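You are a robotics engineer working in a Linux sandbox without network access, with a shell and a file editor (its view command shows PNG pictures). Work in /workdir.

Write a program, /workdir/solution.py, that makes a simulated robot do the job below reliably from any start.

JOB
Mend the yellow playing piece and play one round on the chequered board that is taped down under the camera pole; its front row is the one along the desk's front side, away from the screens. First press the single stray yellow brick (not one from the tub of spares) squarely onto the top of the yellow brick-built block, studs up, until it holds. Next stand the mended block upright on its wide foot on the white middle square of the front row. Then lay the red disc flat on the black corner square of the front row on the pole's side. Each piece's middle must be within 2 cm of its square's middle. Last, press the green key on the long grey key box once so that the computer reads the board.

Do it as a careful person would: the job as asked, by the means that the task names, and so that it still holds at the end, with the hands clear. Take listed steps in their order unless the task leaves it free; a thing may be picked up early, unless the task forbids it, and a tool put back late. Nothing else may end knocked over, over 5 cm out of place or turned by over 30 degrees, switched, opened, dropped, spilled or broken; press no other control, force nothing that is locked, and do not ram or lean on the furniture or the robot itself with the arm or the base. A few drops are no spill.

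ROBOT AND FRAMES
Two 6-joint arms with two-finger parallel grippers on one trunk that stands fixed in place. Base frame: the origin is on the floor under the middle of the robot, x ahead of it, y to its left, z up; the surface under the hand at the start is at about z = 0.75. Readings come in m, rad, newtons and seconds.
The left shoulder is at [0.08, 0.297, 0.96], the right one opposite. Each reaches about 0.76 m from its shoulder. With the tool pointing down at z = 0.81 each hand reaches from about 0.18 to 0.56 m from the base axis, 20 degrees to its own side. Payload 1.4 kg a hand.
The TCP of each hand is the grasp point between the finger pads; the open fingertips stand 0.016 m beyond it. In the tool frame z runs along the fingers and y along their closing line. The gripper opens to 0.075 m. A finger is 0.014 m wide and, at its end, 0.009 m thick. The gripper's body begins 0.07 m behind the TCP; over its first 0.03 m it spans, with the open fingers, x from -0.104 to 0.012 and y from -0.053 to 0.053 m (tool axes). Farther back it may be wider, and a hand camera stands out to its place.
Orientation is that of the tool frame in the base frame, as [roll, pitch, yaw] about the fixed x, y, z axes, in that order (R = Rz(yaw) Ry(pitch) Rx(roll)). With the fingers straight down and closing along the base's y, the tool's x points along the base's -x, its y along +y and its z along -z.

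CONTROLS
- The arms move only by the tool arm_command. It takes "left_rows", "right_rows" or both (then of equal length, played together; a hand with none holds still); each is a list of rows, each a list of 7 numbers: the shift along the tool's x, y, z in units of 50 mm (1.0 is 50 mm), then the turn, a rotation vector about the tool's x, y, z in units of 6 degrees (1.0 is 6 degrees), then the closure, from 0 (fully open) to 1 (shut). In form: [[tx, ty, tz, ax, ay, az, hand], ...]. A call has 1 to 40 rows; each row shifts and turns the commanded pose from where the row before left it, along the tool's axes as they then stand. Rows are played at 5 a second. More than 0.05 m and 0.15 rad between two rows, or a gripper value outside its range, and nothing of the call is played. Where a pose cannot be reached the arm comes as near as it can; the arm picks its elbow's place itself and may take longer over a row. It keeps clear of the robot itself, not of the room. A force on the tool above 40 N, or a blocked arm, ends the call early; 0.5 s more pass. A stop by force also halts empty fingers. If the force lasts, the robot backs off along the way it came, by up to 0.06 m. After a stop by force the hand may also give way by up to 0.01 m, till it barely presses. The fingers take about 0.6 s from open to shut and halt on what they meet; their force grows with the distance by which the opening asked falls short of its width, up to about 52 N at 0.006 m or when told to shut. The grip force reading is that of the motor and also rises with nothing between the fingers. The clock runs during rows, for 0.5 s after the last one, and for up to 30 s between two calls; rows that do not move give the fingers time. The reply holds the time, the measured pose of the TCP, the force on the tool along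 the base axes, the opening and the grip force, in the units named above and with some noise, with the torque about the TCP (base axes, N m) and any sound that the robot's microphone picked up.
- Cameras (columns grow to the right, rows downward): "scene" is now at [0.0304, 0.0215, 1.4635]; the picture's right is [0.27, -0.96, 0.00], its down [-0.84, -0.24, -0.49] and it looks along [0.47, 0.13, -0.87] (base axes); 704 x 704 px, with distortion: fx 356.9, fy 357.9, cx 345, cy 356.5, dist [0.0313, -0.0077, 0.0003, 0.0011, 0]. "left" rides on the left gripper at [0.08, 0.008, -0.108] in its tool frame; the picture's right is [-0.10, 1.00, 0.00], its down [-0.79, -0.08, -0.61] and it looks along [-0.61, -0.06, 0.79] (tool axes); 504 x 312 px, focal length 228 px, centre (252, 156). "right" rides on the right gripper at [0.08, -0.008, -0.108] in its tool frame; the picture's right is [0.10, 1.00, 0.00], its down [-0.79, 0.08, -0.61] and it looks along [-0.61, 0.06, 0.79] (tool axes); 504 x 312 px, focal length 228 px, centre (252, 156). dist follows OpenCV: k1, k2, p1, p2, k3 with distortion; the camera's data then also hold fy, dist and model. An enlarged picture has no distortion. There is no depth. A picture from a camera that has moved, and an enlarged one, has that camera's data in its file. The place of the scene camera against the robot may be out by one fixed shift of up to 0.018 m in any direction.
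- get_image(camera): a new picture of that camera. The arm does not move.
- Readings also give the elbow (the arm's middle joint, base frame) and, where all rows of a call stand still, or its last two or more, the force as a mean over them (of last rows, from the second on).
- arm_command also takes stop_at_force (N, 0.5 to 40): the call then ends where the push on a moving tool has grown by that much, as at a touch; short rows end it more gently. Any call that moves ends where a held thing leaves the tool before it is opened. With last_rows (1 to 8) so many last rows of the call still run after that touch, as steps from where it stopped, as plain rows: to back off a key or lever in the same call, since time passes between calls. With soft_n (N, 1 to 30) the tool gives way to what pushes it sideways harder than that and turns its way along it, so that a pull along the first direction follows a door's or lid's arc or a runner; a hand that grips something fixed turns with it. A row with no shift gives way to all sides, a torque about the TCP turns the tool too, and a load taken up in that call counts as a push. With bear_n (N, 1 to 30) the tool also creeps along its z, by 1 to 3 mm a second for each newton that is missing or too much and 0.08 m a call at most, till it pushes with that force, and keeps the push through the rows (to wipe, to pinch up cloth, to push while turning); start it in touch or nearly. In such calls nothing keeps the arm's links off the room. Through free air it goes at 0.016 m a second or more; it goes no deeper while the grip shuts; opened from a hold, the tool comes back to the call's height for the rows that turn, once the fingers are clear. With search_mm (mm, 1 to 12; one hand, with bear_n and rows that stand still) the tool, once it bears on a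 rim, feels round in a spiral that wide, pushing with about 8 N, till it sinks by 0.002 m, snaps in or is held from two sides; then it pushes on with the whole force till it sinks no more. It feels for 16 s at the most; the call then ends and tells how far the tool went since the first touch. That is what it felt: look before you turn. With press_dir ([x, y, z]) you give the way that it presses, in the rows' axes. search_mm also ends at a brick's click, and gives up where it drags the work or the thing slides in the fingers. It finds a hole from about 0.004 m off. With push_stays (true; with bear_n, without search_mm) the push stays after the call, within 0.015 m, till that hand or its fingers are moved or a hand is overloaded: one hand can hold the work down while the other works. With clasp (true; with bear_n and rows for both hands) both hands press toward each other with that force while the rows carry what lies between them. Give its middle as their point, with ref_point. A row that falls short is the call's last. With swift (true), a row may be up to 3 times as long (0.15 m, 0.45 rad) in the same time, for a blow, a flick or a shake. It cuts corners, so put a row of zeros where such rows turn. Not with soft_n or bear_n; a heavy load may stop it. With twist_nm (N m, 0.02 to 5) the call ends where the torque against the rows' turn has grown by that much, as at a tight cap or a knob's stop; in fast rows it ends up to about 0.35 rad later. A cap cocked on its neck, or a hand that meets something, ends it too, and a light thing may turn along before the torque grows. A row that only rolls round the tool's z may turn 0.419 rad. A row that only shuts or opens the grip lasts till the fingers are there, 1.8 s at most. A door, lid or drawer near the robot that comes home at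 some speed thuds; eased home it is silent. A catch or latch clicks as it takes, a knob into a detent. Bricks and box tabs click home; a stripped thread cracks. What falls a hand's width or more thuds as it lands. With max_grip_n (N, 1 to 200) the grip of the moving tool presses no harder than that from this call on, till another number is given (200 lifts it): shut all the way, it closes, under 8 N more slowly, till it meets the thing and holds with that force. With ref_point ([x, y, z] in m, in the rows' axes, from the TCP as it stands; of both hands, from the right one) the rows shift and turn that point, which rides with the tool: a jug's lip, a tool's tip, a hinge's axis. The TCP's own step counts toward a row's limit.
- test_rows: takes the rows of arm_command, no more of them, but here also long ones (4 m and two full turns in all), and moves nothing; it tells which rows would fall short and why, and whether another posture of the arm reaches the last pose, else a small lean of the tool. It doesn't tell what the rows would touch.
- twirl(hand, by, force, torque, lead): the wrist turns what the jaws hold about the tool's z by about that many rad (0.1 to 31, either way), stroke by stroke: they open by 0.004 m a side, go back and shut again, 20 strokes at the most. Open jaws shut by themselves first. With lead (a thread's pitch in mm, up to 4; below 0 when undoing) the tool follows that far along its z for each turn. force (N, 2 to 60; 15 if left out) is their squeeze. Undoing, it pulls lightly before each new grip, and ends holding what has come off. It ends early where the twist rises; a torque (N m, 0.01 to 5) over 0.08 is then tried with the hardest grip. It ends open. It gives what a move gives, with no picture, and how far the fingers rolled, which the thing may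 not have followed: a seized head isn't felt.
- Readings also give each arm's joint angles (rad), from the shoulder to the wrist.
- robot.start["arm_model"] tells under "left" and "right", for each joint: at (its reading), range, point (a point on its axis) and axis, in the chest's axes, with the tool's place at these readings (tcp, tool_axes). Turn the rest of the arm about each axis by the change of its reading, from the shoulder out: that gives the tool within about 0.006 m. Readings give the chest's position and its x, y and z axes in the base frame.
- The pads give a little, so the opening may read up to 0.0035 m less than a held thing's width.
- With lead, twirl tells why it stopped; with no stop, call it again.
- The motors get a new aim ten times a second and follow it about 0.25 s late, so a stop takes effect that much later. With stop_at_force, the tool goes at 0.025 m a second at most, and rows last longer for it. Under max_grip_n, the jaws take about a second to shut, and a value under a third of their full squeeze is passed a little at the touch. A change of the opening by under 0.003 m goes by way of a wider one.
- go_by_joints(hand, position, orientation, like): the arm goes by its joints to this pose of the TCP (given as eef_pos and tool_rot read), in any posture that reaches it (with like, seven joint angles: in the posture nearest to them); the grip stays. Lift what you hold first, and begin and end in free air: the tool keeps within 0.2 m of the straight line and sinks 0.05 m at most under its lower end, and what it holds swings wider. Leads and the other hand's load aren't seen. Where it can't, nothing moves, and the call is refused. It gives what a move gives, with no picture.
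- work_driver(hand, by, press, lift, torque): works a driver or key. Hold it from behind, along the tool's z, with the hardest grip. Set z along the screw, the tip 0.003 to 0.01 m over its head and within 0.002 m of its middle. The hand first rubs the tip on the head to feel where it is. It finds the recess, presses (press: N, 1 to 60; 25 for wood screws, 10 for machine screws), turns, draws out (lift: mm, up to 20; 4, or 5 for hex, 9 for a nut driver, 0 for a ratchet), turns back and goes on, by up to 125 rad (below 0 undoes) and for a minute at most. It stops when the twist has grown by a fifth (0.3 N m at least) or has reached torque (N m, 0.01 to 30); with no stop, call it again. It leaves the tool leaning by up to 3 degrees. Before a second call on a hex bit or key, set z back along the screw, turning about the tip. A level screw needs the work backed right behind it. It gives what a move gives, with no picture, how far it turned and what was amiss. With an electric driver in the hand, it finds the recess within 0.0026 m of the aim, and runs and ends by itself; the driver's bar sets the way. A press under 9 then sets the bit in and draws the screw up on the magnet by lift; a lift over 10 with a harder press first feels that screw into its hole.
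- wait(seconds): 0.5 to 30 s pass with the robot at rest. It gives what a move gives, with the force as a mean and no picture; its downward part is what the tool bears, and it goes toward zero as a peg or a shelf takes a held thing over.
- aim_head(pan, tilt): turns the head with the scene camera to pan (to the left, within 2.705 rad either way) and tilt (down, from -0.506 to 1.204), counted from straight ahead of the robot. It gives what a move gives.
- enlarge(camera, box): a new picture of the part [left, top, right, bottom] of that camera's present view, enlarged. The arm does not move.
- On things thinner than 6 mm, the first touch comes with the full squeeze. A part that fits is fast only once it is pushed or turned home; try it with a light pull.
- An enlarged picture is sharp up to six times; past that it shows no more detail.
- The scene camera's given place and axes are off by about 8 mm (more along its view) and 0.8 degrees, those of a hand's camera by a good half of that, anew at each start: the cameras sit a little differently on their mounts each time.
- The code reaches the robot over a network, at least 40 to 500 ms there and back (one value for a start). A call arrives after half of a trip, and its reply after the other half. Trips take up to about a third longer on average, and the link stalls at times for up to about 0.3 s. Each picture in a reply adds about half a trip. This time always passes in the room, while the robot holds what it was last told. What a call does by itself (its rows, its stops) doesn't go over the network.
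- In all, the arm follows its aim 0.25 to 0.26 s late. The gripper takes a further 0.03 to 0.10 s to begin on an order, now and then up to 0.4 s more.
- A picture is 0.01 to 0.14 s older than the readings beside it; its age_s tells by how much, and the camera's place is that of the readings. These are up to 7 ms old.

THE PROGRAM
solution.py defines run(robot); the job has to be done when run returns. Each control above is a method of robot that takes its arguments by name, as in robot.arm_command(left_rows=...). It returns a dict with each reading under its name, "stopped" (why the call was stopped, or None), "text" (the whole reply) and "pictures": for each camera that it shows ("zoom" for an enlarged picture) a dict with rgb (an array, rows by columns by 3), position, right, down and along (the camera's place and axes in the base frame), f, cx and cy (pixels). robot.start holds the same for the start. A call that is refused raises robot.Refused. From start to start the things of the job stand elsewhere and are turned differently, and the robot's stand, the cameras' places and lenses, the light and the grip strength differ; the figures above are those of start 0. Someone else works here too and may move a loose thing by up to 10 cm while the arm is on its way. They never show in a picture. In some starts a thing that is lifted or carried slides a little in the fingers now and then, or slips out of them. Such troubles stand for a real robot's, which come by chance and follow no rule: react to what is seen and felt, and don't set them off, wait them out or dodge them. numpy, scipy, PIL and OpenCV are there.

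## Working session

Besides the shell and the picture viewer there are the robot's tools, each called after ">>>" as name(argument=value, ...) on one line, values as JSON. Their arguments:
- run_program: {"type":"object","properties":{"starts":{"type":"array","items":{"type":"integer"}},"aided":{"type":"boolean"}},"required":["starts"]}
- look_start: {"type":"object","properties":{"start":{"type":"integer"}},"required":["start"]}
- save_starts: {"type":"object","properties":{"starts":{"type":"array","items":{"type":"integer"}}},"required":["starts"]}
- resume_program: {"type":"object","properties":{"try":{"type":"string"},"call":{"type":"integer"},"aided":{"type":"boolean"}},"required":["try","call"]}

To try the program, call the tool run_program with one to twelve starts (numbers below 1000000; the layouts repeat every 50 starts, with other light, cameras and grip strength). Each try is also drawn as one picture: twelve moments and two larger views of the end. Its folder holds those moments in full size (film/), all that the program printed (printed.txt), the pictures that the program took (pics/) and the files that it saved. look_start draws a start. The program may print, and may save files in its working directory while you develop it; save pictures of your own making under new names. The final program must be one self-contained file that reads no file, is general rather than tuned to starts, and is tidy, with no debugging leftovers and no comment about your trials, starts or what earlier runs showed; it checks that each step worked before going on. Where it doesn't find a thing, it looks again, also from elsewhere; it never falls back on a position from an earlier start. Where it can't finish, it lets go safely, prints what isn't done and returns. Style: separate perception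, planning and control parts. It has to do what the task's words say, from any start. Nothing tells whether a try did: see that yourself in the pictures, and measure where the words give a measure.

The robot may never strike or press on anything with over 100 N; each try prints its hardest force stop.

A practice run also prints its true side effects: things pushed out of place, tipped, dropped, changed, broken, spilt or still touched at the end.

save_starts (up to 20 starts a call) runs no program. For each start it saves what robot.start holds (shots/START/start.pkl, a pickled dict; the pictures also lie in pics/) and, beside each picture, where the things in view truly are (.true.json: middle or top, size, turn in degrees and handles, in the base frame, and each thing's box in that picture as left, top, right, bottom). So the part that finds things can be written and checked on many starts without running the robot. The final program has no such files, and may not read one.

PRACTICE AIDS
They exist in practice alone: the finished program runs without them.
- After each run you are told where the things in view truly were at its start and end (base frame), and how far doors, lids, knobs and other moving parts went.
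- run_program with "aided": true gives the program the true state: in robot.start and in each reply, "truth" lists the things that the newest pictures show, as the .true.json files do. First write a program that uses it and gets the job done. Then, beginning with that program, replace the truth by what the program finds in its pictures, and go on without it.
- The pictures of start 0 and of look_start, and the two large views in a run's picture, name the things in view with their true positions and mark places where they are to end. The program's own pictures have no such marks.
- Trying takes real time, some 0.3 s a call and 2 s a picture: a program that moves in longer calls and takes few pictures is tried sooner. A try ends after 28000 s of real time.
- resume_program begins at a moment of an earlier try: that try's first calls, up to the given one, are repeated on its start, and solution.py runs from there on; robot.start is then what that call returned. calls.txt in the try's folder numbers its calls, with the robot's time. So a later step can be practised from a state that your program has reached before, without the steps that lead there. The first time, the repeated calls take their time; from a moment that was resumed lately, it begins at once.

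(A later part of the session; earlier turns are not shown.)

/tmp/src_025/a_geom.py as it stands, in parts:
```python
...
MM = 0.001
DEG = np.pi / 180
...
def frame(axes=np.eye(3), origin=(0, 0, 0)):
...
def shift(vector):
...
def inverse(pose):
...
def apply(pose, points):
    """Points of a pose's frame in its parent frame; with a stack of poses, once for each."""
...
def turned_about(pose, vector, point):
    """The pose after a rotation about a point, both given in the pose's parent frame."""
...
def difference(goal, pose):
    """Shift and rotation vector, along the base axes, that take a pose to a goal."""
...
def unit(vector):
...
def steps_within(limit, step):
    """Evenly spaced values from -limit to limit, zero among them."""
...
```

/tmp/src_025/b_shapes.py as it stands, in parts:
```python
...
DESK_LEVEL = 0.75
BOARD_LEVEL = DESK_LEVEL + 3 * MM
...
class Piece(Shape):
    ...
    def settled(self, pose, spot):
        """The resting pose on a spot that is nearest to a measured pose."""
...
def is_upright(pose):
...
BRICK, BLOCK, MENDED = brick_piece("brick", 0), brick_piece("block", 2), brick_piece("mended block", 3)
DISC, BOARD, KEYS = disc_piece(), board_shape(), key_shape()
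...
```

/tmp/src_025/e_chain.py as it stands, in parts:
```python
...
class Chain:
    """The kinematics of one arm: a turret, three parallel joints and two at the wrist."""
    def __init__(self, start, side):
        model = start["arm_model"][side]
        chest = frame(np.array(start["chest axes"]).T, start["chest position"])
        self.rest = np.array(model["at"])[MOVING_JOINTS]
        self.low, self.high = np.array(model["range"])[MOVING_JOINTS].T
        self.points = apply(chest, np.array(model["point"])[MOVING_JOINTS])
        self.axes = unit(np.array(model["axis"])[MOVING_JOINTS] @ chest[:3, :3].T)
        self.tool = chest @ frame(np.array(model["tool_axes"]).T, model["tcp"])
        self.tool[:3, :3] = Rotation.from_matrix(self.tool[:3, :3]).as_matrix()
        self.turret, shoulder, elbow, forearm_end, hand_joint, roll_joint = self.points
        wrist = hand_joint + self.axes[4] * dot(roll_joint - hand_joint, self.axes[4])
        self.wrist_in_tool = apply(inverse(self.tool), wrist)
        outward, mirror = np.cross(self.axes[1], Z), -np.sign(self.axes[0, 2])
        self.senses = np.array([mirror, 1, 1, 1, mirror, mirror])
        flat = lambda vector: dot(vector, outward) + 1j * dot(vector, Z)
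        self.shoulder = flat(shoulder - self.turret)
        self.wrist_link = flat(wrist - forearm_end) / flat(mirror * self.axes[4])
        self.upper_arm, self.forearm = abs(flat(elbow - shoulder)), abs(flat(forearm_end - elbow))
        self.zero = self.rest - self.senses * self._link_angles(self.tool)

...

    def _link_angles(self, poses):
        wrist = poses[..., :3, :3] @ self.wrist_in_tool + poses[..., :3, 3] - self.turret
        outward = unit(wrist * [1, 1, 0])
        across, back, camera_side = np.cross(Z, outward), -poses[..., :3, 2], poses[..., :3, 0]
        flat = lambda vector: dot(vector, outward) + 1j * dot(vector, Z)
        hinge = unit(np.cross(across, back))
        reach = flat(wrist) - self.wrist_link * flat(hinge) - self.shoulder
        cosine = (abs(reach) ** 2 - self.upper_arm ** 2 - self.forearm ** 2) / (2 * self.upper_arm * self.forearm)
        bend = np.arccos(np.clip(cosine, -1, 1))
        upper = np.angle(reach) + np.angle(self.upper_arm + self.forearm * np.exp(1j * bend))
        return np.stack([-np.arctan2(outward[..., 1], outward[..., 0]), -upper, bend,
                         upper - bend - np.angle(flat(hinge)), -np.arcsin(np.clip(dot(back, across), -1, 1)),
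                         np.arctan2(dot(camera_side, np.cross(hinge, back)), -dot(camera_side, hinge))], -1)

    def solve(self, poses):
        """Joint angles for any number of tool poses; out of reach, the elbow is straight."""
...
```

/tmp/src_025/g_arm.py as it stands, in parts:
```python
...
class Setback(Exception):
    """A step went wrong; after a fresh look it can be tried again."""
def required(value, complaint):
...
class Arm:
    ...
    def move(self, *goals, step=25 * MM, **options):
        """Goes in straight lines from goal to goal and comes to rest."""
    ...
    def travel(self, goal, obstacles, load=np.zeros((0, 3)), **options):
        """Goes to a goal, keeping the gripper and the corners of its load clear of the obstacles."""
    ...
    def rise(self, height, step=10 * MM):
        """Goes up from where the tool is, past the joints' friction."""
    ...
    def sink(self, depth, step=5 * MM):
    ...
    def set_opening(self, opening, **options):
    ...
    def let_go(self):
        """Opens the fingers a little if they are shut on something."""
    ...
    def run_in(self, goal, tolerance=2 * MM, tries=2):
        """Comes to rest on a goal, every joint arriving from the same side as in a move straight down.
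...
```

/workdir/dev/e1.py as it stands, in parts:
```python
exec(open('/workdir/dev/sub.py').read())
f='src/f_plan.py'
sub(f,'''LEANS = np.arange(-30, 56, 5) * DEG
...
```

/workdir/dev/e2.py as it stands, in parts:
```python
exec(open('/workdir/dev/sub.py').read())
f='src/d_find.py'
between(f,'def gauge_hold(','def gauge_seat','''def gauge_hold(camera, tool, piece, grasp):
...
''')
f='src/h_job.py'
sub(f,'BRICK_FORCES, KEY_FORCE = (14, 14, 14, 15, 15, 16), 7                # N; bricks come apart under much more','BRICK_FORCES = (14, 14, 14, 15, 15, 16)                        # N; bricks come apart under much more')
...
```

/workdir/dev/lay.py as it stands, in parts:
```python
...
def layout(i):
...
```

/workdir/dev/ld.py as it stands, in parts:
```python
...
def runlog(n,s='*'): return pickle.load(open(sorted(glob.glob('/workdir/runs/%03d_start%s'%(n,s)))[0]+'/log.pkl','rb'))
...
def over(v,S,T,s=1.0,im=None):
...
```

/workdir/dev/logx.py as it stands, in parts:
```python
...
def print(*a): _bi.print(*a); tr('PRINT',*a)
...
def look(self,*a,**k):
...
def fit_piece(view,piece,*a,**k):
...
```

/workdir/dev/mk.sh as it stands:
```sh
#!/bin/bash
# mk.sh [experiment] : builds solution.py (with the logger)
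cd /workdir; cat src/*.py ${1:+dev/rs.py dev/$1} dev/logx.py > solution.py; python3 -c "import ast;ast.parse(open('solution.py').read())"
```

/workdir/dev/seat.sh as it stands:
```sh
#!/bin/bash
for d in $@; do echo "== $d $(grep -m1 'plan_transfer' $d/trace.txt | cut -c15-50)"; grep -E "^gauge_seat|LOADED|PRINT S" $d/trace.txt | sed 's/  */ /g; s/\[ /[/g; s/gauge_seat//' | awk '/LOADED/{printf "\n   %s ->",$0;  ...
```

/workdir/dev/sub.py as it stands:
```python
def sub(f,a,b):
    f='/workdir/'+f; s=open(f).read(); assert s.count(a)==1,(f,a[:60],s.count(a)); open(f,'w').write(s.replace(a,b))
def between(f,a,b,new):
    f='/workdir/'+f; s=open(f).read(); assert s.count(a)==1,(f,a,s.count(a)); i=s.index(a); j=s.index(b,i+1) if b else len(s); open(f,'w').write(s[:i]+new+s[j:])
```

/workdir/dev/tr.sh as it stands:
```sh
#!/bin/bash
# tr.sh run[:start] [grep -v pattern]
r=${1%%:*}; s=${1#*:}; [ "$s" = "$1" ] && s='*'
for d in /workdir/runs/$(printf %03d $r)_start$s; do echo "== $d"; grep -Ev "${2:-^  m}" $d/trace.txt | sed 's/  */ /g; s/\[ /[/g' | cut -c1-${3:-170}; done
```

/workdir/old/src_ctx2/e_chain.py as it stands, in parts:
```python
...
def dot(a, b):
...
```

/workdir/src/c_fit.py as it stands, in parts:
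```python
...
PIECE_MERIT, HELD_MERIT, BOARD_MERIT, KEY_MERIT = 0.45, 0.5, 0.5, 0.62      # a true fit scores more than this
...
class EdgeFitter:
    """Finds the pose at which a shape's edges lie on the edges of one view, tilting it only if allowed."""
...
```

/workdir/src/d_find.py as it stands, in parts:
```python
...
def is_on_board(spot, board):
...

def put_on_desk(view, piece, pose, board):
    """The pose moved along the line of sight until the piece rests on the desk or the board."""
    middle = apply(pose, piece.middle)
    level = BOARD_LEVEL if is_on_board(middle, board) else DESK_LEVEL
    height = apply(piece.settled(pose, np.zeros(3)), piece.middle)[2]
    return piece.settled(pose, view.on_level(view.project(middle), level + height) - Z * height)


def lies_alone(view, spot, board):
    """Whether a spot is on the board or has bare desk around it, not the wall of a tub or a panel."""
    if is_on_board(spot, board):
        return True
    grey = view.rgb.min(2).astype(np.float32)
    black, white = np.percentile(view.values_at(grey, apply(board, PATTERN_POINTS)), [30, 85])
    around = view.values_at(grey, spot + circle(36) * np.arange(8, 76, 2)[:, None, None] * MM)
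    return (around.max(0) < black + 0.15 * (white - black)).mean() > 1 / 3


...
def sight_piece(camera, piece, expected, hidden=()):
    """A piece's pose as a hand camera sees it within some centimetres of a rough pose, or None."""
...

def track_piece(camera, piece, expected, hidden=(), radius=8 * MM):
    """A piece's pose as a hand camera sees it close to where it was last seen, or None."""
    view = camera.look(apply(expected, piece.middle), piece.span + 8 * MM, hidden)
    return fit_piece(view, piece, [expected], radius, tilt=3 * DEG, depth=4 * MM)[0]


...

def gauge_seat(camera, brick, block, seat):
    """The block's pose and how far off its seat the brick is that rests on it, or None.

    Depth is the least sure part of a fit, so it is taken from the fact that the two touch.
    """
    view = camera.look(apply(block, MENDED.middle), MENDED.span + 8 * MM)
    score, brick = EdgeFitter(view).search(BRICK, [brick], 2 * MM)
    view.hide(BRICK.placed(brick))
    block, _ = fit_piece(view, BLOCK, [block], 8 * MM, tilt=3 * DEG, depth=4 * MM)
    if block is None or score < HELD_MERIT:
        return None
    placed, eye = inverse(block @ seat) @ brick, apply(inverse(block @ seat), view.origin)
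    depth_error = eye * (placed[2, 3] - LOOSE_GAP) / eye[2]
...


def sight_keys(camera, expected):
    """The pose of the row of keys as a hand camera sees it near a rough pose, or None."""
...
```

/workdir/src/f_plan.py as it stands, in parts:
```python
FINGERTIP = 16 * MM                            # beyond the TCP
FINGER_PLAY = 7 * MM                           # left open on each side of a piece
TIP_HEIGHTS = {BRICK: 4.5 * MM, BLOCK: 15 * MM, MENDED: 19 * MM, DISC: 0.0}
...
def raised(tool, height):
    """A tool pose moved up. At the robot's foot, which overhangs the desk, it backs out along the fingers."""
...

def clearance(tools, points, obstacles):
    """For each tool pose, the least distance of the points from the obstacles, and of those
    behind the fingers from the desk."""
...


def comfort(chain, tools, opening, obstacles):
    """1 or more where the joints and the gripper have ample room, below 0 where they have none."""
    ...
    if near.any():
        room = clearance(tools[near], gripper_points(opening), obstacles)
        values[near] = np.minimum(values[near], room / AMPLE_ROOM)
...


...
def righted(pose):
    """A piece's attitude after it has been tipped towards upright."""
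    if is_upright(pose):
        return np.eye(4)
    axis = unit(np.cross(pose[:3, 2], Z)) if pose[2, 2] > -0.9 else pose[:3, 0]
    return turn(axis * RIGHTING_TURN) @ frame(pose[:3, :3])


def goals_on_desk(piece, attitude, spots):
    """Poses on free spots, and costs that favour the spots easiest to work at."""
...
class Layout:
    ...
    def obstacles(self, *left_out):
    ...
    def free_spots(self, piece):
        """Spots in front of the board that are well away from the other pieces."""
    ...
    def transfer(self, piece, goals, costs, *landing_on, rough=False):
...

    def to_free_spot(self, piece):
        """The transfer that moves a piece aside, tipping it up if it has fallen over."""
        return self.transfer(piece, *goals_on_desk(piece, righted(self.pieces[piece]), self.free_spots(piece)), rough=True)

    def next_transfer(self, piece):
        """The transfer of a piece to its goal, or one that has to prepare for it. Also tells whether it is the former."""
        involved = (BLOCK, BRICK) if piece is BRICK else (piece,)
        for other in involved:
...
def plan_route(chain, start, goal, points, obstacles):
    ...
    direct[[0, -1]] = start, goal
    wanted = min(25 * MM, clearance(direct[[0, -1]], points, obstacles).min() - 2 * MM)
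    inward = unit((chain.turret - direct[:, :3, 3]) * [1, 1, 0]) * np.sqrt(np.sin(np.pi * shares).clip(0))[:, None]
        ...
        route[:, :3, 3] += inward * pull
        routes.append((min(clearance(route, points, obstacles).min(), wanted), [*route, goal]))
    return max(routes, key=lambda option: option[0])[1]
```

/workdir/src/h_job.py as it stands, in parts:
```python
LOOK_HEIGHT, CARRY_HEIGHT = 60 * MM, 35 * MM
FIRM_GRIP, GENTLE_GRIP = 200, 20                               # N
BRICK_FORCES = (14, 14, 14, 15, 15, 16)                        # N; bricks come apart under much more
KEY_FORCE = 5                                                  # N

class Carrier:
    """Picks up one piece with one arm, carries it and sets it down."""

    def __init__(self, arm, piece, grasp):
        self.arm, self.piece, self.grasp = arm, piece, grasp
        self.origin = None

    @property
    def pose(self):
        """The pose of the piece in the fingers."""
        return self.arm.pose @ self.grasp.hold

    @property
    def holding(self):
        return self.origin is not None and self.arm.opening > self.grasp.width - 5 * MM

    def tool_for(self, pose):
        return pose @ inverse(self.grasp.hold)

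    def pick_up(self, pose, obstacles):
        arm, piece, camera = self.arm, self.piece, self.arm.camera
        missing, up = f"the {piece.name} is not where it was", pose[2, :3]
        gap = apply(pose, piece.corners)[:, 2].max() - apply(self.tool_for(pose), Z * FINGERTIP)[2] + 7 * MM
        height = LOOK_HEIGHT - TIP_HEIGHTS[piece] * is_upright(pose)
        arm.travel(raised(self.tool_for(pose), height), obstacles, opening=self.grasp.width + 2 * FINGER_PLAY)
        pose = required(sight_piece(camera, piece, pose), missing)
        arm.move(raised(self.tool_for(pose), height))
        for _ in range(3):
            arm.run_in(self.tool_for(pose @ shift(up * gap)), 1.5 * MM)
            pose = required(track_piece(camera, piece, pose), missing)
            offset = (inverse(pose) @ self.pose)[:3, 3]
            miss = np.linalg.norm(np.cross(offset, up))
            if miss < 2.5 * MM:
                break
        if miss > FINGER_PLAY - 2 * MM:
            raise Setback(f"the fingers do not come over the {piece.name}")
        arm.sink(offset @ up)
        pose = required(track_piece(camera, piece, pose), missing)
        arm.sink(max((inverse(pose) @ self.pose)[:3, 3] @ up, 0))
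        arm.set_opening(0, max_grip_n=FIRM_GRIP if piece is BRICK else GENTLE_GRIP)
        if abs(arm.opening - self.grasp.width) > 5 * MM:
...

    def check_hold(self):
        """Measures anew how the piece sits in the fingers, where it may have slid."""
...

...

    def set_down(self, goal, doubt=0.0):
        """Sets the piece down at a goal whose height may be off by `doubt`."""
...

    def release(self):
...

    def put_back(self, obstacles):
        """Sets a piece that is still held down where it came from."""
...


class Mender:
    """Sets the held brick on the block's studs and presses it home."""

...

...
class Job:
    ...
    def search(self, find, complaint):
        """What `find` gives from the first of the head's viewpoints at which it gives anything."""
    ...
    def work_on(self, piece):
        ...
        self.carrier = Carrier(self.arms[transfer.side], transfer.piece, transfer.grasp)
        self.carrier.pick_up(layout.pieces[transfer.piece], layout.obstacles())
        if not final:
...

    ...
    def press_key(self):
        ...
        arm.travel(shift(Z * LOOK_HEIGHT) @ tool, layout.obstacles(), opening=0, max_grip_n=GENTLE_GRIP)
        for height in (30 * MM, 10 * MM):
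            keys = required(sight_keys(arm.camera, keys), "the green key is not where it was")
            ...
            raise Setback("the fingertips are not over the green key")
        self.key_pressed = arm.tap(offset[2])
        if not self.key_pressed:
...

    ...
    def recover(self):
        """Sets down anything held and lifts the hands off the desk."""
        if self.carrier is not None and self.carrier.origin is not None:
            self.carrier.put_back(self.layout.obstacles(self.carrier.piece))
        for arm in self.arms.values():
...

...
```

```bash
cd /workdir; cat > /tmp/e.py <<'E'
exec(open('/workdir/dev/sub.py').read())
# wrist housings
sub('src/e_chain.py','''        self.upper_arm, self.forearm =''','''        self.hinge_length = np.linalg.norm(hand_joint - wrist)
        self.upper_arm, self.forearm =''')
sub('src/e_chain.py','''    def _link_angles(self, poses):
        wrist = poses[..., :3, :3] @ self.wrist_in_tool + poses[..., :3, 3] - self.turret
        outward = unit(wrist * [1, 1, 0])
        across, back, camera_side = np.cross(Z, outward), -poses[..., :3, 2], poses[..., :3, 0]
        flat = lambda vector: dot(vector, outward) + 1j * dot(vector, Z)
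        hinge = unit(np.cross(across, back))
''','''    def _wrist(self, poses):
        """The wrist's place from the turret, the axis of the parallel joints and that of the wrist's hinge."""
        wrist = poses[..., :3, :3] @ self.wrist_in_tool + poses[..., :3, 3] - self.turret
        across = unit(np.cross(Z, wrist))
        return wrist, across, unit(np.cross(poses[..., :3, 2], across))

    def housings(self, poses):
        """The middles of the two motor housings at the wrist, for each tool pose."""
        wrist, across, hinge = self._wrist(poses)
        offsets = hinge * self.hinge_length, np.cross(hinge, across) * abs(self.wrist_link)
        return np.stack([self.turret + wrist + offset for offset in offsets], -2)

    def _link_angles(self, poses):
        wrist, across, hinge = self._wrist(poses)
        outward, back, camera_side = np.cross(across, Z), -poses[..., :3, 2], poses[..., :3, 0]
        flat = lambda vector: dot(vector, outward) + 1j * dot(vector, Z)
''')
between('src/f_plan.py','def clearance(','def comfort','''def clearance(chain, tools, points, obstacles):
    """For each tool pose, the least distance of the tool's points and the wrist from the obstacles,
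    and of the points behind the fingers from the desk."""
    placed = np.concatenate([apply(tools, points), chain.housings(tools)], -2)
    radii = np.r_[np.zeros(len(points)), HOUSING_RADIUS, HOUSING_RADIUS]
    room = placed[..., np.flatnonzero(points[:, 2] < -30 * MM), 2].min(-1) - BOARD_LEVEL
    for pose, size in obstacles:
        beyond = abs(apply(inverse(pose), placed)) - size / 2
        distance = np.linalg.norm(np.maximum(beyond, 0), axis=-1) + np.minimum(beyond.max(-1), 0)
        room = np.minimum(room, (distance - radii).min(-1))
    return room


''')
sub('src/f_plan.py','clearance(tools[near], gripper','clearance(chain, tools[near], gripper')
sub('src/f_plan.py','clearance(direct[[0, -1]]','clearance(chain, direct[[0, -1]]')
sub('src/f_plan.py','clearance(route, points','clearance(chain, route, points')
sub('src/f_plan.py','''FINGER_PLAY = 7''','''HOUSING_RADIUS = 56 * MM                       # of the motors at the wrist, with a margin
FINGER_PLAY = 7''')
# levelling of strip views
between('src/d_find.py','def put_on_desk','def lies_alone','''def put_on_desk(view, piece, pose, board):
    """The pose turned about the camera and moved along the line of sight until the piece rests on desk or board."""
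    resting = piece.settled(pose, np.zeros(3))
    middle = apply(turned_about(pose, difference(resting, pose)[3:], view.origin), piece.middle)
    level = BOARD_LEVEL if is_on_board(middle, board) else DESK_LEVEL
    height, sight = apply(resting, piece.middle)[2], middle - view.origin
    return piece.resting(resting, middle + sight * (level + height - middle[2]) / sight[2] - Z * height)


''')
between('src/d_find.py','def track_piece','def gauge_seat','''def shows_tilt(piece, pose, eye):
    """A disc that is seen square on looks the same when it is tilted a little."""
    return piece is not DISC or unit(eye - pose[:3, 3]) @ pose[:3, 2] < np.cos(16 * DEG)


def track_piece(camera, piece, expected, hidden=(), radius=8 * MM):
    """A piece's pose as a hand camera sees it close to where it was last seen, or None."""
    view = camera.look(apply(expected, piece.middle), piece.span + 8 * MM, hidden)
    tilt = 3 * DEG if shows_tilt(piece, expected, view.origin) else 0
    return fit_piece(view, piece, [expected], radius, tilt, depth=4 * MM)[0]


def squared(piece, hold, axis):
    """A hold as it is when the pads lie flat on the piece."""
    line = hold[:3, :3] @ axis
    return turned_about(hold, np.cross(line, Y * np.sign(line[1])), apply(hold, piece.middle))


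def gauge_hold(camera, tool, piece, grasp):
    """How a piece sits in the fingers, as its pose in the tool frame, or None if it is not seen there."""
    is_askew = lambda hold: piece is not DISC and abs(hold[1, :3] @ grasp.axis) < np.cos(7 * DEG)
    holds = [squared(piece, grasp.hold, grasp.axis)] + [grasp.hold] * int(is_askew(grasp.hold))
    near, far = ([tool @ turned_about(hold, Y * angle, Z * 10 * MM) for hold in holds for angle in angles]
                 for angles in (steps_within(6 * DEG, 3 * DEG), steps_within(48 * DEG, 6 * DEG)))
    view = camera.look(apply(tool @ grasp.hold, piece.middle), piece.span + 14 * MM)
    edges = EdgeFitter(view)
    fits = [edges.search(piece, near, 3 * MM)]
    if fits[0][0] < 0.7:
        slid, _ = fit_piece(view, piece, far, 14 * MM, tilt=3 * DEG, depth=4 * MM)
        fits += [] if slid is None else [(edges.score(piece, slid) - 0.04, slid)]
    for score, pose in sorted(fits, key=lambda fit: -fit[0]):
        hold = inverse(tool) @ pose
        if score > HELD_MERIT and abs(apply(hold, piece.middle)[1]) < 4 * MM:
            return hold if is_askew(hold) and is_askew(grasp.hold) else squared(piece, hold, grasp.axis)
    return None


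''')
between('src/h_job.py','class Carrier:','    def check_hold','''class Carrier:
    """Picks up one piece with one arm, carries it and sets it down."""

    def __init__(self, arm, piece, grasp):
        self.arm, self.piece, self.grasp = arm, piece, grasp
        self.refuge = None                     # while the piece is held: where to set it down after a setback

    @property
    def pose(self):
        """The pose of the piece in the fingers."""
        return self.arm.pose @ self.grasp.hold

    @property
    def holding(self):
        return self.refuge is not None and self.arm.opening > self.grasp.width - 5 * MM

    def tool_for(self, pose):
        return pose @ inverse(self.grasp.hold)

    def sight(self, pose, obstacles):
        """Brings the open fingers over the piece and returns its pose as the hand camera sees it."""
        arm, piece = self.arm, self.piece
        height = LOOK_HEIGHT - TIP_HEIGHTS[piece] * is_upright(pose)
        tool = raised(self.tool_for(pose), height)
        if not shows_tilt(piece, pose, (tool @ arm.camera.mount)[:3, 3]):
            tool = tool @ shift(Y * 90 * MM * np.sign(tool[:3, 1] @ (arm.chain.turret - tool[:3, 3])))
        arm.travel(tool, obstacles, opening=self.grasp.width + 2 * FINGER_PLAY)
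        pose = required(sight_piece(arm.camera, piece, pose), f"the {piece.name} is not where it was")
        arm.move(raised(self.tool_for(pose), height))
        return pose

    def straddle(self, pose):
        """Lowers the open fingers on either side of the piece, watching it. Returns its pose."""
        arm, piece, up = self.arm, self.piece, pose[2, :3]
        track = lambda: required(track_piece(arm.camera, piece, pose), f"the {piece.name} is not where it was")
        gap = (apply(inverse(self.pose), apply(arm.pose, Z * FINGERTIP)) - piece.corners) @ up
        for _ in range(3):
            arm.run_in(self.tool_for(pose @ shift(up * (7 * MM - gap.min()))), 1.5 * MM)
            pose = track()
            offset = (inverse(pose) @ self.pose)[:3, 3]
            miss = np.linalg.norm(np.cross(offset, up))
            if miss < 2.5 * MM:
                break
        if miss > FINGER_PLAY - 2 * MM:
            raise Setback(f"the fingers do not come over the {piece.name}")
        arm.sink(offset @ up)
        pose = track()
        arm.sink(max((inverse(pose) @ self.pose)[:3, 3] @ up, 0))
        return pose

    def pick_up(self, pose, obstacles, refuge=None):
        pose = self.straddle(self.sight(pose, obstacles))
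        self.arm.set_opening(0, max_grip_n=FIRM_GRIP if self.piece is BRICK else GENTLE_GRIP)
        if abs(self.arm.opening - self.grasp.width) > 5 * MM:
            raise Setback(f"the fingers missed the {self.piece.name}")
        self.refuge = pose if refuge is None else refuge
        self.arm.rise(CARRY_HEIGHT)
        self.check_hold()

''')
sub('src/h_job.py','''        gap = (apply(inverse(self.pose), apply(arm.pose, Z * FINGERTIP)) - piece.corners) @ up
''','''        depth = ((piece.corners - apply(inverse(self.grasp.hold), Z * FINGERTIP)) @ up).max()
''')
sub('src/h_job.py','(7 * MM - gap.min())','(depth + 7 * MM)')
sub('src/h_job.py','''        self.origin = None
        self.arm.let_go()''','''        self.refuge = None
        self.arm.let_go()''')
between('src/h_job.py','    def put_back','class Mender','''    def give_up(self, obstacles):
        """Sets a piece that is still held down on its refuge."""
        self.arm.rise(20 * MM)
        if self.holding:
            self.arm.travel(raised(self.tool_for(self.refuge), 45 * MM), obstacles,
                            apply(self.grasp.hold, self.piece.corners))
            self.set_down(self.refuge, 20 * MM)
        else:
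            self.release()


''')
sub('src/h_job.py','''self.carrier.origin is not None:
            self.carrier.put_back(''','''self.carrier.refuge is not None:
            self.carrier.give_up(''')
sub('src/h_job.py','layout.pieces[transfer.piece], layout.obstacles())','layout.pieces[transfer.piece], layout.obstacles(), None if final else transfer.goal)')
sub('src/f_plan.py','''    def to_free_spot(self, piece):
        """The transfer that moves a piece aside, tipping it up if it has fallen over."""
        return self.transfer(piece, *goals_on_desk(piece, righted(self.pieces[piece]), self.free_spots(piece)), rough=True)
''','''    def to_free_spot(self, piece):
        """The transfer that moves a piece aside. One that has fallen over is tipped up on the way if it can be."""
        pose, spots = self.pieces[piece], self.free_spots(piece)
        attitudes = [frame(pose[:3, :3])] if is_upright(pose) else [righted(pose), frame(pose[:3, :3])]
        transfers = (self.transfer(piece, *goals_on_desk(piece, attitude, spots), rough=True) for attitude in attitudes)
        return next(filter(None, transfers), None)
''')
sub('src/f_plan.py','''    if is_upright(pose):
        return np.eye(4)
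''','')
E
python3 /tmp/e.py; cat > /tmp/a.py <<'E'
exec(open('/workdir/dev/ld.py').read())
D=runlog(26,27); S=D['start']; C=Chain(S,'left')
for l in D['log']:
    if l['kind']=='move' and 305<l['r']['time']<307:
        r=l['r']; T=frame(Rotation.from_euler("xyz", r["left_tool_rot"]).as_matrix(), r["left_eef_pos"]); print(C.housings(T[None])*1e3, C.solve(T)*57.3, np.array(r['left_joint angles'])*57.3)
E
python3 /tmp/a.py; time OMP_NUM_THREADS=1 python3 dev/t5.py
```

```text
[[[ 482.3   32.7  968.1]
  [ 448.5   54.1 1041.8]]] [ 32.3  50.3  73.6  55.8  90.  -89.2] [ 32.4  50.3   0.   73.6  55.8  90.  -89.2]
 0 | br l1.19 w16 l0 | me l1.19 w16 l0 | di l1.18 w49 l0 t3
 1 | br l1.19 w16 l0 | me l1.19 w16 l0 | (0.72) di l1.03 w49 l-30 > di l1.18 w49 l0 t13
 2 | (None) bl l0.54 w32 l-30 > br l1.19 w32 l0 | me l1.11 w16 l20 | di l1.08 w49 l25 t8
 3 | br l1.18 w16 l0 | me l1.16 w16 l-5 | di l1.06 w49 l30 t2
 4 | br l1.19 w16 l0 | me l1.08 w16 l25 | di l1.03 w49 l40 t2
 5 | br l1.14 w16 l-5 | me l1.07 w32 l30 | di l1.03 w49 l40 t2
 6 | br l1.18 w16 l0 | me l1.06 w32 l35 | di r1.03 w49 l40 t2
 7 | br l1.18 w16 l0 | me l1.17 w16 l0 | (0.44) di l1.03 w49 l-30 > di l1.14 w49 l-10 t10
 8 | br l1.18 w16 l0 | me l1.09 w32 l25 | di r1.07 w49 l30 t3
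 9 | br l1.18 w16 l0 | me l1.09 w16 l25 | di r1.07 w49 l30 t2
10 | br l1.15 w32 l-10 | me l1.06 w16 l30 | di r1.07 w49 l30 t2
11 | br l1.10 w32 l20 | me r0.51 w16 l50 | di r1.00 w49 l40 t4
12 | br l1.19 w16 l0 | me l1.15 w32 l-5 | di r1.11 w49 l20 t3
13 | br l1.15 w16 l-10 | me r1.01 w16 l45 | (0.71) di r1.00 w49 l-30 > di r1.07 w49 l30 t9
14 | br l1.18 w16 l0 | me l1.11 w32 l20 | di l1.09 w49 l25 t3
15 | br l1.18 w16 l0 | me l1.11 w16 l20 | di r1.05 w49 l35 t2
16 | br l1.16 w32 l-5 | me l1.13 w32 l-10 | di l1.09 w49 l20 t3
17 | br l1.15 w16 l-10 | me l1.05 w32 l35 | di l1.08 w49 l25 t3
18 | br l1.19 w32 l0 | me l1.08 w16 l30 | di l0.98 w49 l40 t2
19 | br l1.16 w16 l0 | me l1.02 w16 l20 | (0.46) di r0.94 w49 l-30 > di r1.07 w49 l30 t10
20 | br l1.16 w16 l5 | me l1.15 w32 l-5 | di r1.10 w49 l20 t3
21 | br l1.19 w16 l0 | me l1.08 w16 l30 | di l0.99 w49 l40 t3
22 | br l1.17 w32 l0 | me r1.00 w32 l45 | di l1.09 w49 l25 t4
23 | br l1.19 w16 l0 | me l1.03 w16 l40 | di l0.70 w49 l40 t12
24 | br l1.10 w32 l20 | me l0.37 w32 l50 | di r1.00 w49 l40 t4
25 | br l1.19 w32 l0 | me l1.07 w32 l30 | di l1.03 w49 l40 t2
26 | br l1.16 w16 l5 | me l1.09 w32 l25 | di l1.05 w49 l35 t2
27 | br l0.87 w32 l-10 | me l1.15 w16 l-5 | di l1.18 w49 l0 t2
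28 | br l1.18 w16 l0 | me l1.11 w32 l20 | di l1.08 w49 l25 t2
29 | br l1.20 w32 l0 | me l1.16 w32 l-5 | di l1.10 w49 l20 t4
30 | br l1.16 w32 l-5 | me r1.02 w32 l45 | di l1.08 w49 l25 t3
31 | br l1.19 w16 l0 | me l1.09 w32 l25 | di l1.05 w49 l35 t3
32 | br l1.10 w32 l20 | me r0.52 w32 l50 | di r1.01 w49 l40 t4
33 | br l1.17 w16 l0 | me l1.15 w16 l-5 | di l1.11 w49 l20 t2
34 | (None) bl l-0.15 w32 l-30 > br l1.19 w16 l0 | me l1.16 w32 l-5 | di l1.11 w49 l20 t8
35 | br l1.16 w16 l5 | me l1.11 w32 l20 | di l1.07 w49 l25 t2
36 | br l1.19 w16 l0 | me l1.19 w32 l0 | di l1.10 w49 l20 t3
37 | br l1.18 w16 l0 | me l1.07 w32 l30 | di l1.03 w49 l40 t3
38 | br l1.15 w32 l-10 | me l1.04 w16 l40 | di r1.03 w49 l40 t2
39 | br l1.19 w16 l0 | me l1.08 w16 l30 | di l0.99 w49 l40 t2
real	1m19.557s
user	2m35.789s
sys	0m0.254s
```

```bash
cd /workdir; cat > /tmp/e.py <<'E'
exec(open('/workdir/dev/sub.py').read())
sub('src/h_job.py','''        arm, piece, up = self.arm, self.piece, pose[2, :3]
        track = lambda: required(track_piece(arm.camera, piece, pose), f"the {piece.name} is not where it was")
''','''        arm, piece = self.arm, self.piece
        up = piece.settled(pose, np.zeros(3))[2, :3]
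''')
sub('src/h_job.py','''            pose = track()
            offset''','''            pose = self.track(pose)
            offset''')
sub('src/h_job.py','''        pose = track()
        arm.sink(max''','''        pose = self.track(pose)
        arm.sink(max''')
sub('src/h_job.py','''    def straddle(self, pose):''','''    def track(self, pose):
        return required(track_piece(self.arm.camera, self.piece, pose), f"the {self.piece.name} is not where it was")

    def straddle(self, pose):''')
E
python3 /tmp/e.py; dev/seat.sh runs/026_start{8,9,10,12,14,15,19,24,27,30,38} | cut -c1-330; dev/tr.sh 26:38 zzz 130 | grep -B9 "not over the green"; dev/tr.sh 26:24 zzz 130 | grep -A3 click | head;
```

```text
== runs/026_start8 brick left m1.18 w16 hold [ -0.   0.
 [-0.4 -0.2 1.2 -2.3 -0. 0.8]
   LOADED w16 F14.8/0.8 corr [0.2 0.1 0. 0. 0. -0.3] SNAP -> [0.7 -0.2 1.2 -2.3 -2.5 0.5]
== runs/026_start9 brick left m1.18 w16 hold [  -0.   -
 [-0.1 0.8 1.2 1. -0.4 -0.6] [1. 0.7 1.2 0.7 0.4 -0.8] [0.4 0.5 1.2 1. -1.6 1. ]
   LOADED w16 F15.4/2.0 corr [-0.5 -0.8 0. 0. 0. 0.2] SNAP -> [0.6 -0. 1.2 -0.5 -1.7 -0.1]
== runs/026_start10 brick left m1.15 w32 hold [ 0.  -9.9
 [0.2 0.4 1.2 1.8 -2.3 -0.2]
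   LOADED w32 F13.4/1.6 corr [-0.1 -0.2 0. 0. 0. 0.1] SNAP -> [0.2 0.5 1.2 1.8 -2.5 0.3]
== runs/026_start12 brick left m1.19 w16 hold [   0.    
 [-0.2 0.5 1.2 1.5 -1.6 -1.2]
   LOADED w16 F14.1/0.9 corr [0.1 -0.2 0. 0. 0. 0.5] SNAP -> [0.7 -0.9 1.2 -2.7 -2.7 0.3]
== runs/026_start14 brick left m1.18 w16 hold [  -0.   -
 [0. 0.7 1.2 -0. -1. -0. ]
   LOADED w16 F15.1/2.1 corr [-0. -0.3 0. 0. 0. 0. ] SNAP -> [1. 0. 1.2 -0.7 -2.3 -0.6]
== runs/026_start15 brick left m1.18 w16 hold [  -0.    
 [-0.2 0. 1.2 -0.9 1. -0. ]
   LOADED w16 F15.3/1.7 corr [0.1 -0. 0. 0. 0. 0. ] SNAP -> [0.4 -0. 1.3 -0.8 -1.5 0. ]
== runs/026_start19 brick left m1.15 w32 hold [-0.  -9.9
 [-0.1 -0.2 1.2 -0.8 -0.5 1.5] [-0.2 -0.6 1.2 -1.5 0.8 0.3]
   LOADED w32 F15.6/1.6 corr [0.1 0.3 0. 0. 0. -0.7] SNAP -> [-0.1 0.6 1.2 1.1 1.7 -0.5]

PRINT Setback: the fingers missed the disc

PRINT Setback: the disc cannot be taken to its place

PRINT Setback: the disc cannot be taken to its place

PRINT Setback: the disc cannot be taken to its place

PRINT Setback: the disc cannot be taken to its place

PRINT Setback: the disc cannot be taken to its place

PRINT Setback: the disc cannot be taken to its place

PRINT Setback: the disc cannot be taken to its place

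PRINT Setback: the disc cannot be taken to its place

PRINT Setback: the disc cannot be taken to its place

PRINT Setback: the disc cannot be taken to its place

PRINT Setback: the disc cannot be taken to its place

PRINT Setback: the disc cannot be taken to its place
== runs/026_start24 brick left m1.10 w32 hold [ 0.  19.6
 [0.1 0.2 1.2 0.5 0.1 -1.2]
   LOADED w32 F14.4/0.8 corr [-0. -0.1 0. 0. 0. 0.5]  -> [0.2 3.3 1.3 1.6 -0.3 -0.3]
 [0.1 0.2 1.2 0.6 -0.3 0.1]
   LOADED w32 F15.8/1.8 corr [-0.1 -0.2 0. 0. 0. 0.4]  -> [0.1 3.3 1.3 1.7 -0.3 0.9]
 [0.5 0.7 1.2 -0.3 -0.1 -0. ] [0.7 -1.9 1.2 0.5 -0.3 0.4] [0. 0.3 1.2 0.8 -0.2 0.2]
   LOADED w32 F16.0/1.5 corr [-0.6 0.2 0. 0. 0. 0.2]  -> [0.1 3.3 1.3 1.6 -0.3 0.8]
 [0.6 0.8 1.2 -0.4 -0.7 -0.2] [0.5 0.8 1.2 -0. -0.4 -0. ] [-0.6 -1.6 1.2 0.3 -0.3 0.1] [-0. 0.2 1.2 0.5 0.1 -0.3]
   LOADED w32 F16.7/1.9 corr [-0.8 0.1 0. 0. 0. 0.4]  -> [0.2 3.3 1.3 1.4 -0.1 0.5]
 [0.5 0.7 1.2 -0.1 -0.3 0.6] [0.3 0.5 1.2 0.4 -0. -0.4]
   LOADED w32 F18.4/1.9 corr [-1.2 -0.3 0. 0. 0. 0.3] SNAP -> [0.3 2.7 1.2 1.9 -0.9 0.6]
== runs/026_start27 brick left m0.85 w32 hold [ 0.  -9.9
 [0. 0.1 1.2 2.3 2.3 -0.4]
   LOADED w32 F14.9/1.9 corr [-0. -0. 0. 0. 0. 0.1] SNAP -> [0.1 0.3 1.2 3. 0.3 0.1]

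PRINT Setback: stopped in row 3 (left hand): the arm was blocked (forearm on something outside); the commanded pose is now the measured one

PRINT Setback: stopped in row 4 (left hand): the arm was blocked (forearm on something outside); the commanded pose is now the measured one
== runs/026_start30 brick left m1.17 w32 hold [-0. -5. 9
 [-0.3 -0.6 1.2 -0.2 -0.7 -0.5]
   LOADED w32 F15.3/1.7 corr [0.1 0.2 0. 0. 0. 0.2] SNAP -> [0.2 0.5 1.2 1.9 -1.6 0.6]
== runs/026_start38 brick left m1.14 w32 hold [-0.  -9.9
 [-0.3 0.3 1.2 -0.2 1.7 -0.4]
   LOADED w32 F13.9/1.3 corr [0.1 -0.1 0. 0. 0. 0.1] SNAP -> [0.2 1.2 1.3 0.6 -1.1 0.6]

PRINT Setback: the fingertips are not over the green key
 m147 r travel<press_key t260 [602.9 -256.2 854.8] F-0.5 op0.4 
 p60 sight_keys edges KEYS 0.83 [601. -242.3 784. 0.6 1.9 -90.5]
 m150 r run_in<press_key t263 [596.2 -246.2 828.9] F-0.2 op0.4 
 m151 r run_in<press_key t266 [595.4 -241.2 837. ] F0.7 op0.4 
 m152 r run_in<press_key t268 [598.1 -243.7 841.2] F0.6 op0.4 
 p62 sight_keys edges KEYS 0.82 [600.5 -242.6 784. 0.5 1.2 -90.9]
 m155 r run_in<press_key t272 [596.2 -244.1 820.5] F1.6 op0.4 
 m156 r run_in<press_key t274 [597.8 -243.3 819. ] F2.1 op0.4 
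 p64 sight_keys edges KEYS 0.81 [599.5 -242.1 784.1 1. 0.6 -90. ]
PRINT Setback: the fingertips are not over the green key
 m250 r sink<tap t401 [462.4 -240.6 800.3] F2.3 op1.1 click 
 m251 r press<press t402 [462.3 -239.9 799. ] F6.5 op1.1 
 m252 r rise<press_key t406 [459.9 -239.7 876.6] F-1.4 op1.1 
 m253 r travel<park t410 [258.4 -379.4 967.4] F-2.6 op1.1 
```

```bash
cd /workdir; dev/tr.sh 26:24 zzz 130 | grep -B7 -A7 "LOADED" | sed -n '1,16p;62,80p'; python3 dev/w.py 26:24 gauge_seat 4 0.6 f; 
```

```text
 m44 l run_in<seat_brick t71 [451.7 239.7 802.7] F0.8 op30.4 
 p19 track_piece e259 o0.94 up1.0 BLOCK 0.81 [456.1 234.8 752.9 -1.7 -3.2 21. ]
 m46 l sink<seat_brick t74 [452.4 239.5 800.7] F2.7 op30.4 
 p20 gauge_seat edges BRICK 0.73 [455.1 234.5 781.7 -1.2 -2.9 19.7]
 p20 gauge_seat e260 o0.93 up1.0 BLOCK 0.81 [456.3 235. 752.7 -1.7 -3.2 20.9]
gauge_seat [0.1 0.2 1.2 0.5 0.1 -1.2]
 m48 l press<press t77 [451.2 240.9 796.1] F14.4 op30.4 
LOADED w32 F14.4/0.8 corr [-0. -0.1 0. 0. 0. 0.5] 
 p21 gauge_seat edges BRICK 0.70 [453.6 236.6 777.3 -0.6 -2.7 20.8]
 p21 gauge_seat e263 o0.94 up1.0 BLOCK 0.80 [454.9 236. 750. -2.2 -2.9 21.1]
gauge_seat [0.2 3.3 1.3 1.6 -0.3 -0.3]
 m50 l press_home<mend t79 [453. 239.3 799.2] F2.8 op30.4 
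 m51 l rise<press_home t82 [449.3 239.7 810.2] F-3.1 op30.4 
 p22 gauge_hold edges BRICK 0.71 [451.9 234. 790.7 -1.3 -2.1 20.5]
gauge_hold [-2.7 -0.1 -20.3 0. 22.7 90. ]
--
 p60 gauge_hold edges BRICK 0.71 [432.8 223.4 791.1 -1.8 -2.7 21.1]
gauge_hold [-2.9 -0. -20.1 0. 22.9 90. ]
--
 m141 l run_in<seat_brick t211 [429.4 226.2 804.6] F1.9 op30.4 
 p66 track_piece e240 o0.93 up1.0 BLOCK 0.79 [434. 222.1 753. -1.7 -3. 20.3]
 m143 l sink<seat_brick t214 [429.8 225.7 800.4] F4.0 op30.4 
 p67 gauge_seat edges BRICK 0.71 [432.7 220.3 781.2 -1.6 -3.2 19.9]
 p67 gauge_seat e262 o0.95 up1.0 BLOCK 0.81 [433.7 220.6 752.5 -2. -3.3 20.3]
gauge_seat [0.3 0.5 1.2 0.4 -0. -0.4]
 m145 l press<press t217 [428.8 226.3 796.6] F18.4 op30.4 snap 
LOADED w32 F18.4/1.9 corr [-1.2 -0.3 0. 0. 0. 0.3] SNAP
 p68 gauge_seat edges BRICK 0.70 [431.1 222.7 778.3 -0.5 -3.3 21.5]
 p68 gauge_seat e258 o0.96 up1.0 BLOCK 0.79 [432.7 220.9 749.9 -2.6 -3.2 20.9]
gauge_seat [0.3 2.7 1.2 1.9 -0.9 0.6]
 m147 l press_home<mend t220 [430.4 225.1 799.4] F3.4 op30.4 
 m148 l rise<press_home t222 [425.5 225.2 809.7] F-3.5 op30.4 
 p69 gauge_hold edges BRICK 0.72 [427.8 220.8 791. -1. -2.5 21.1]
gauge_hold [-3.7 0.1 -19. 0. 23.2 90. ]
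```

View /workdir/dev/m1.png

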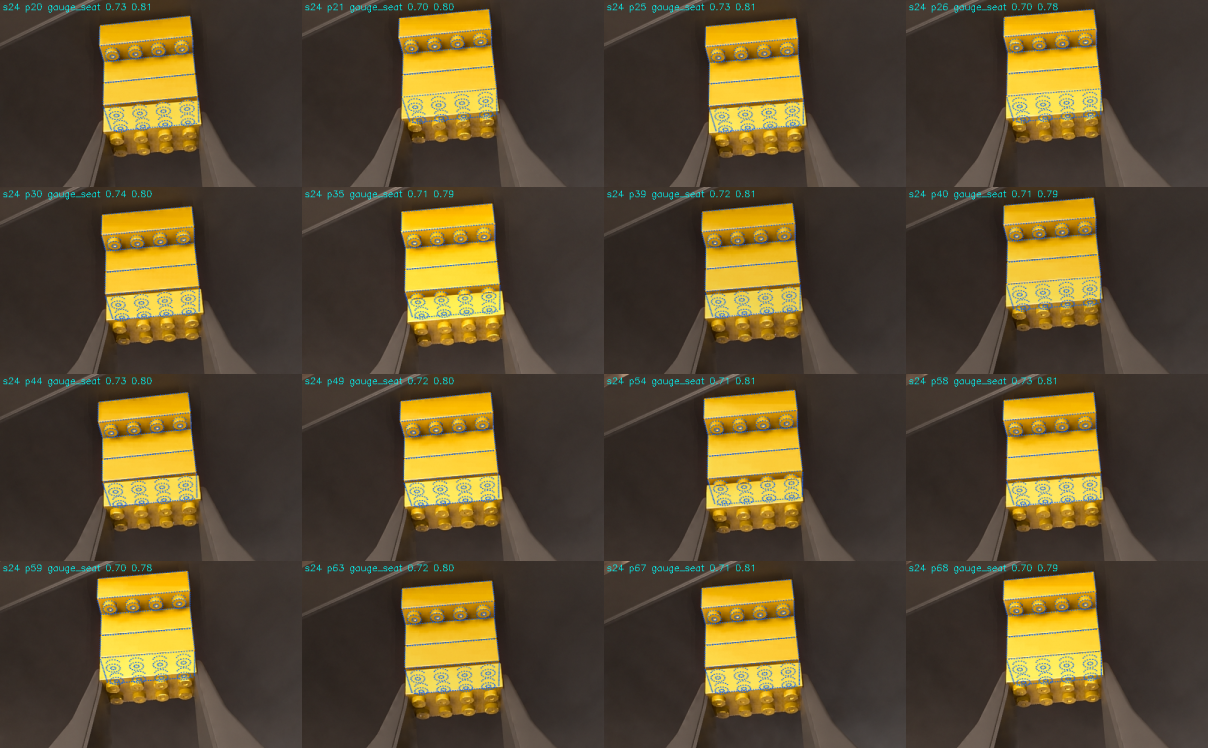

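```bash
cd /workdir; grep -H -B2 -i "pop" runs/0*/trace.txt | sed 's/  */ /g; s/\[ /[/g' | cut -c6-170 | grep -E "pop|LOADED|press" | head -24; echo; grep -h "LOADED" runs/02[2356]*/trace.txt | sed 's/  */ /g' | awk '{split(substr($3,2),a,"/"); printf "%.1f%s ", a[1]-a[2], ($NF=="SNAP"?"S":"")}'
```

```text
019_start0/trace.txt- m13 l press<run t123 [287.7 107.9 794.2] lag [-10.6 21.9 -27.8] F20.0 op30.1 
019_start0/trace.txt: m14 l press<run t124 [287.1 107.5 793.9] lag [-10.7 23.9 -29.5] F20.7 op30.1 pop
019_start0/trace.txt:PRINT 19 [287.1 107.5 793.9 -4. 1.6 40.3] [-1.1 0.8 20.7] pop
021_start0/trace.txt:HEARD pop
023_start2/trace.txt: m359 r rise<pick_up t607 [180.9 56. 824.8] lag [-0.6 1.4 2.8] F-2.9 op31.4 pop, thud, thud
026_start34/trace.txt: m49 l rise<put_back t95 [198.9 93.6 835.2] F-3.0 op34.1 pop 

0.0 0.0 0.0 0.0 0.0 0.0 12.2S 13.9 11.5S 12.4S 12.3S 12.9S 14.7 13.7 14.0 13.2S 13.1S 13.6S 13.4S 12.6S 11.8S 13.2S 13.0S 13.6S 14.0S 13.6 14.0 14.5 14.8 16.5S 13.0S 13.6S 12.6S 14.0S 13.4S 
```

```bash
cd /workdir; grep -E "PRINT|snap|pop" runs/019_start0/trace.txt | sed 's/  */ /g; s/\[ /[/g' | cut -c1-120 | head -24; grep -B6 -A2 "HEARD pop" runs/021_start0/trace.txt | sed 's/  */ /g; s/\[ /[/g' | cut -c1-130; ls runs/019_start0; grep -l -i "came off" runs/*/printed.txt | head
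```

```text
PRINT 5 [289.1 106.9 796.8 -4.5 0.9 40.1] [-0.9 0.3 6.9] 
PRINT 7 [288.4 106.4 796.5 -4.4 0.9 40. ] [1.6 -0.3 9.1] 
PRINT 9 [288.5 107.3 796.2 -4.3 1. 40.1] [-0.8 0.2 11.3] 
PRINT 11 [288.1 107.1 795.9 -4.3 1. 40.1] [-0.3 0.6 12.9] 
PRINT 13 [288.6 107.5 795.4 -4.2 1. 40.1] [0.1 0.2 16.4] 
PRINT 15 [288.1 107. 795.2 -4.2 1. 40.1] [0.7 -0.3 16.8] 
PRINT 17 [287.7 107.9 794.2 -4. 1.5 40.3] [-0.1 0.5 20. ] 
 m14 l press<run t124 [287.1 107.5 793.9] lag [-10.7 23.9 -29.5] F20.7 op30.1 pop
PRINT 19 [287.1 107.5 793.9 -4. 1.6 40.3] [-1.1 0.8 20.7] pop
PRINT 21 [286.8 107.4 793.6 -3.9 1.8 40.4] [0. -0.1 23. ] 
PRINT 23 [286. 108.2 792.8 -3.7 2. 40.4] [0.5 -0.3 25.1] 
PRINT 25 [284.4 108.4 791.8 -3.5 2.3 40.6] [0.4 0.9 26.8] 
PRINT 27 [283.5 110.1 788.8 -3.2 2.8 40.7] [-0.4 0.1 28.9] 
PRINT 29 [283.5 109.8 788.2 -3.1 2.8 40.6] [1.7 -0.8 31. ] 
PRINT 31 [283.9 110. 787.7 -2.9 3. 40.7] [1.2 -1. 33.9] 
calibrate_mount [73. 3.8 -101.6]
 p0 track_piece e234 o0.94 up1.0 BLOCK 0.77 [288.1 103.7 750.2 -2.3 -1.6 132.5]
PRINT rel [-0.4 0.2 29.2 0.5 0.5 -3.5] block [288.1 103.7 750.2 -2.3 -1.6 132.5] tool [289.1 107. 798.9]
HEARD pop
PRINT [('stopped', 'stopped in row 2 (left hand): it sank and bears again, or is held from two sides; the commanded pose is now th
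 p1 track_piece e216 o0.94 up1.0 BLOCK 0.74 [286.8 100. 751. -2.7 -2.1 132.7]
calls.txt
film
film.png
log.pkl
pics
printed.txt
solution.py
trace.txt
```

```bash
cd /workdir; cat > /tmp/e.py <<'E'
exec(open('/workdir/dev/sub.py').read())
sub('src/h_job.py','(14, 14, 14, 15, 15, 16)','(14, 16, 17, 17, 17, 17)')
between('src/h_job.py','        for height in (30 * MM, 10 * MM):','        self.key_pressed = arm.tap','''        for height in np.array([30, 10, 10, 10, 10]) * MM:
            keys = required(sight_keys(arm.camera, keys), "the green key is not where it was")
            offset = (inverse(keys) @ arm.pose - on_keys)[:3, 3]
            if np.hypot(*offset[:2]) < 3.5 * MM and offset[2] < 18 * MM:
                break
            arm.run_in(keys @ shift(Z * height) @ on_keys)
        else:
            raise Setback("the fingertips do not come over the green key")
''')
E
python3 /tmp/e.py; dev/mk.sh
```

```text
(no output)
```

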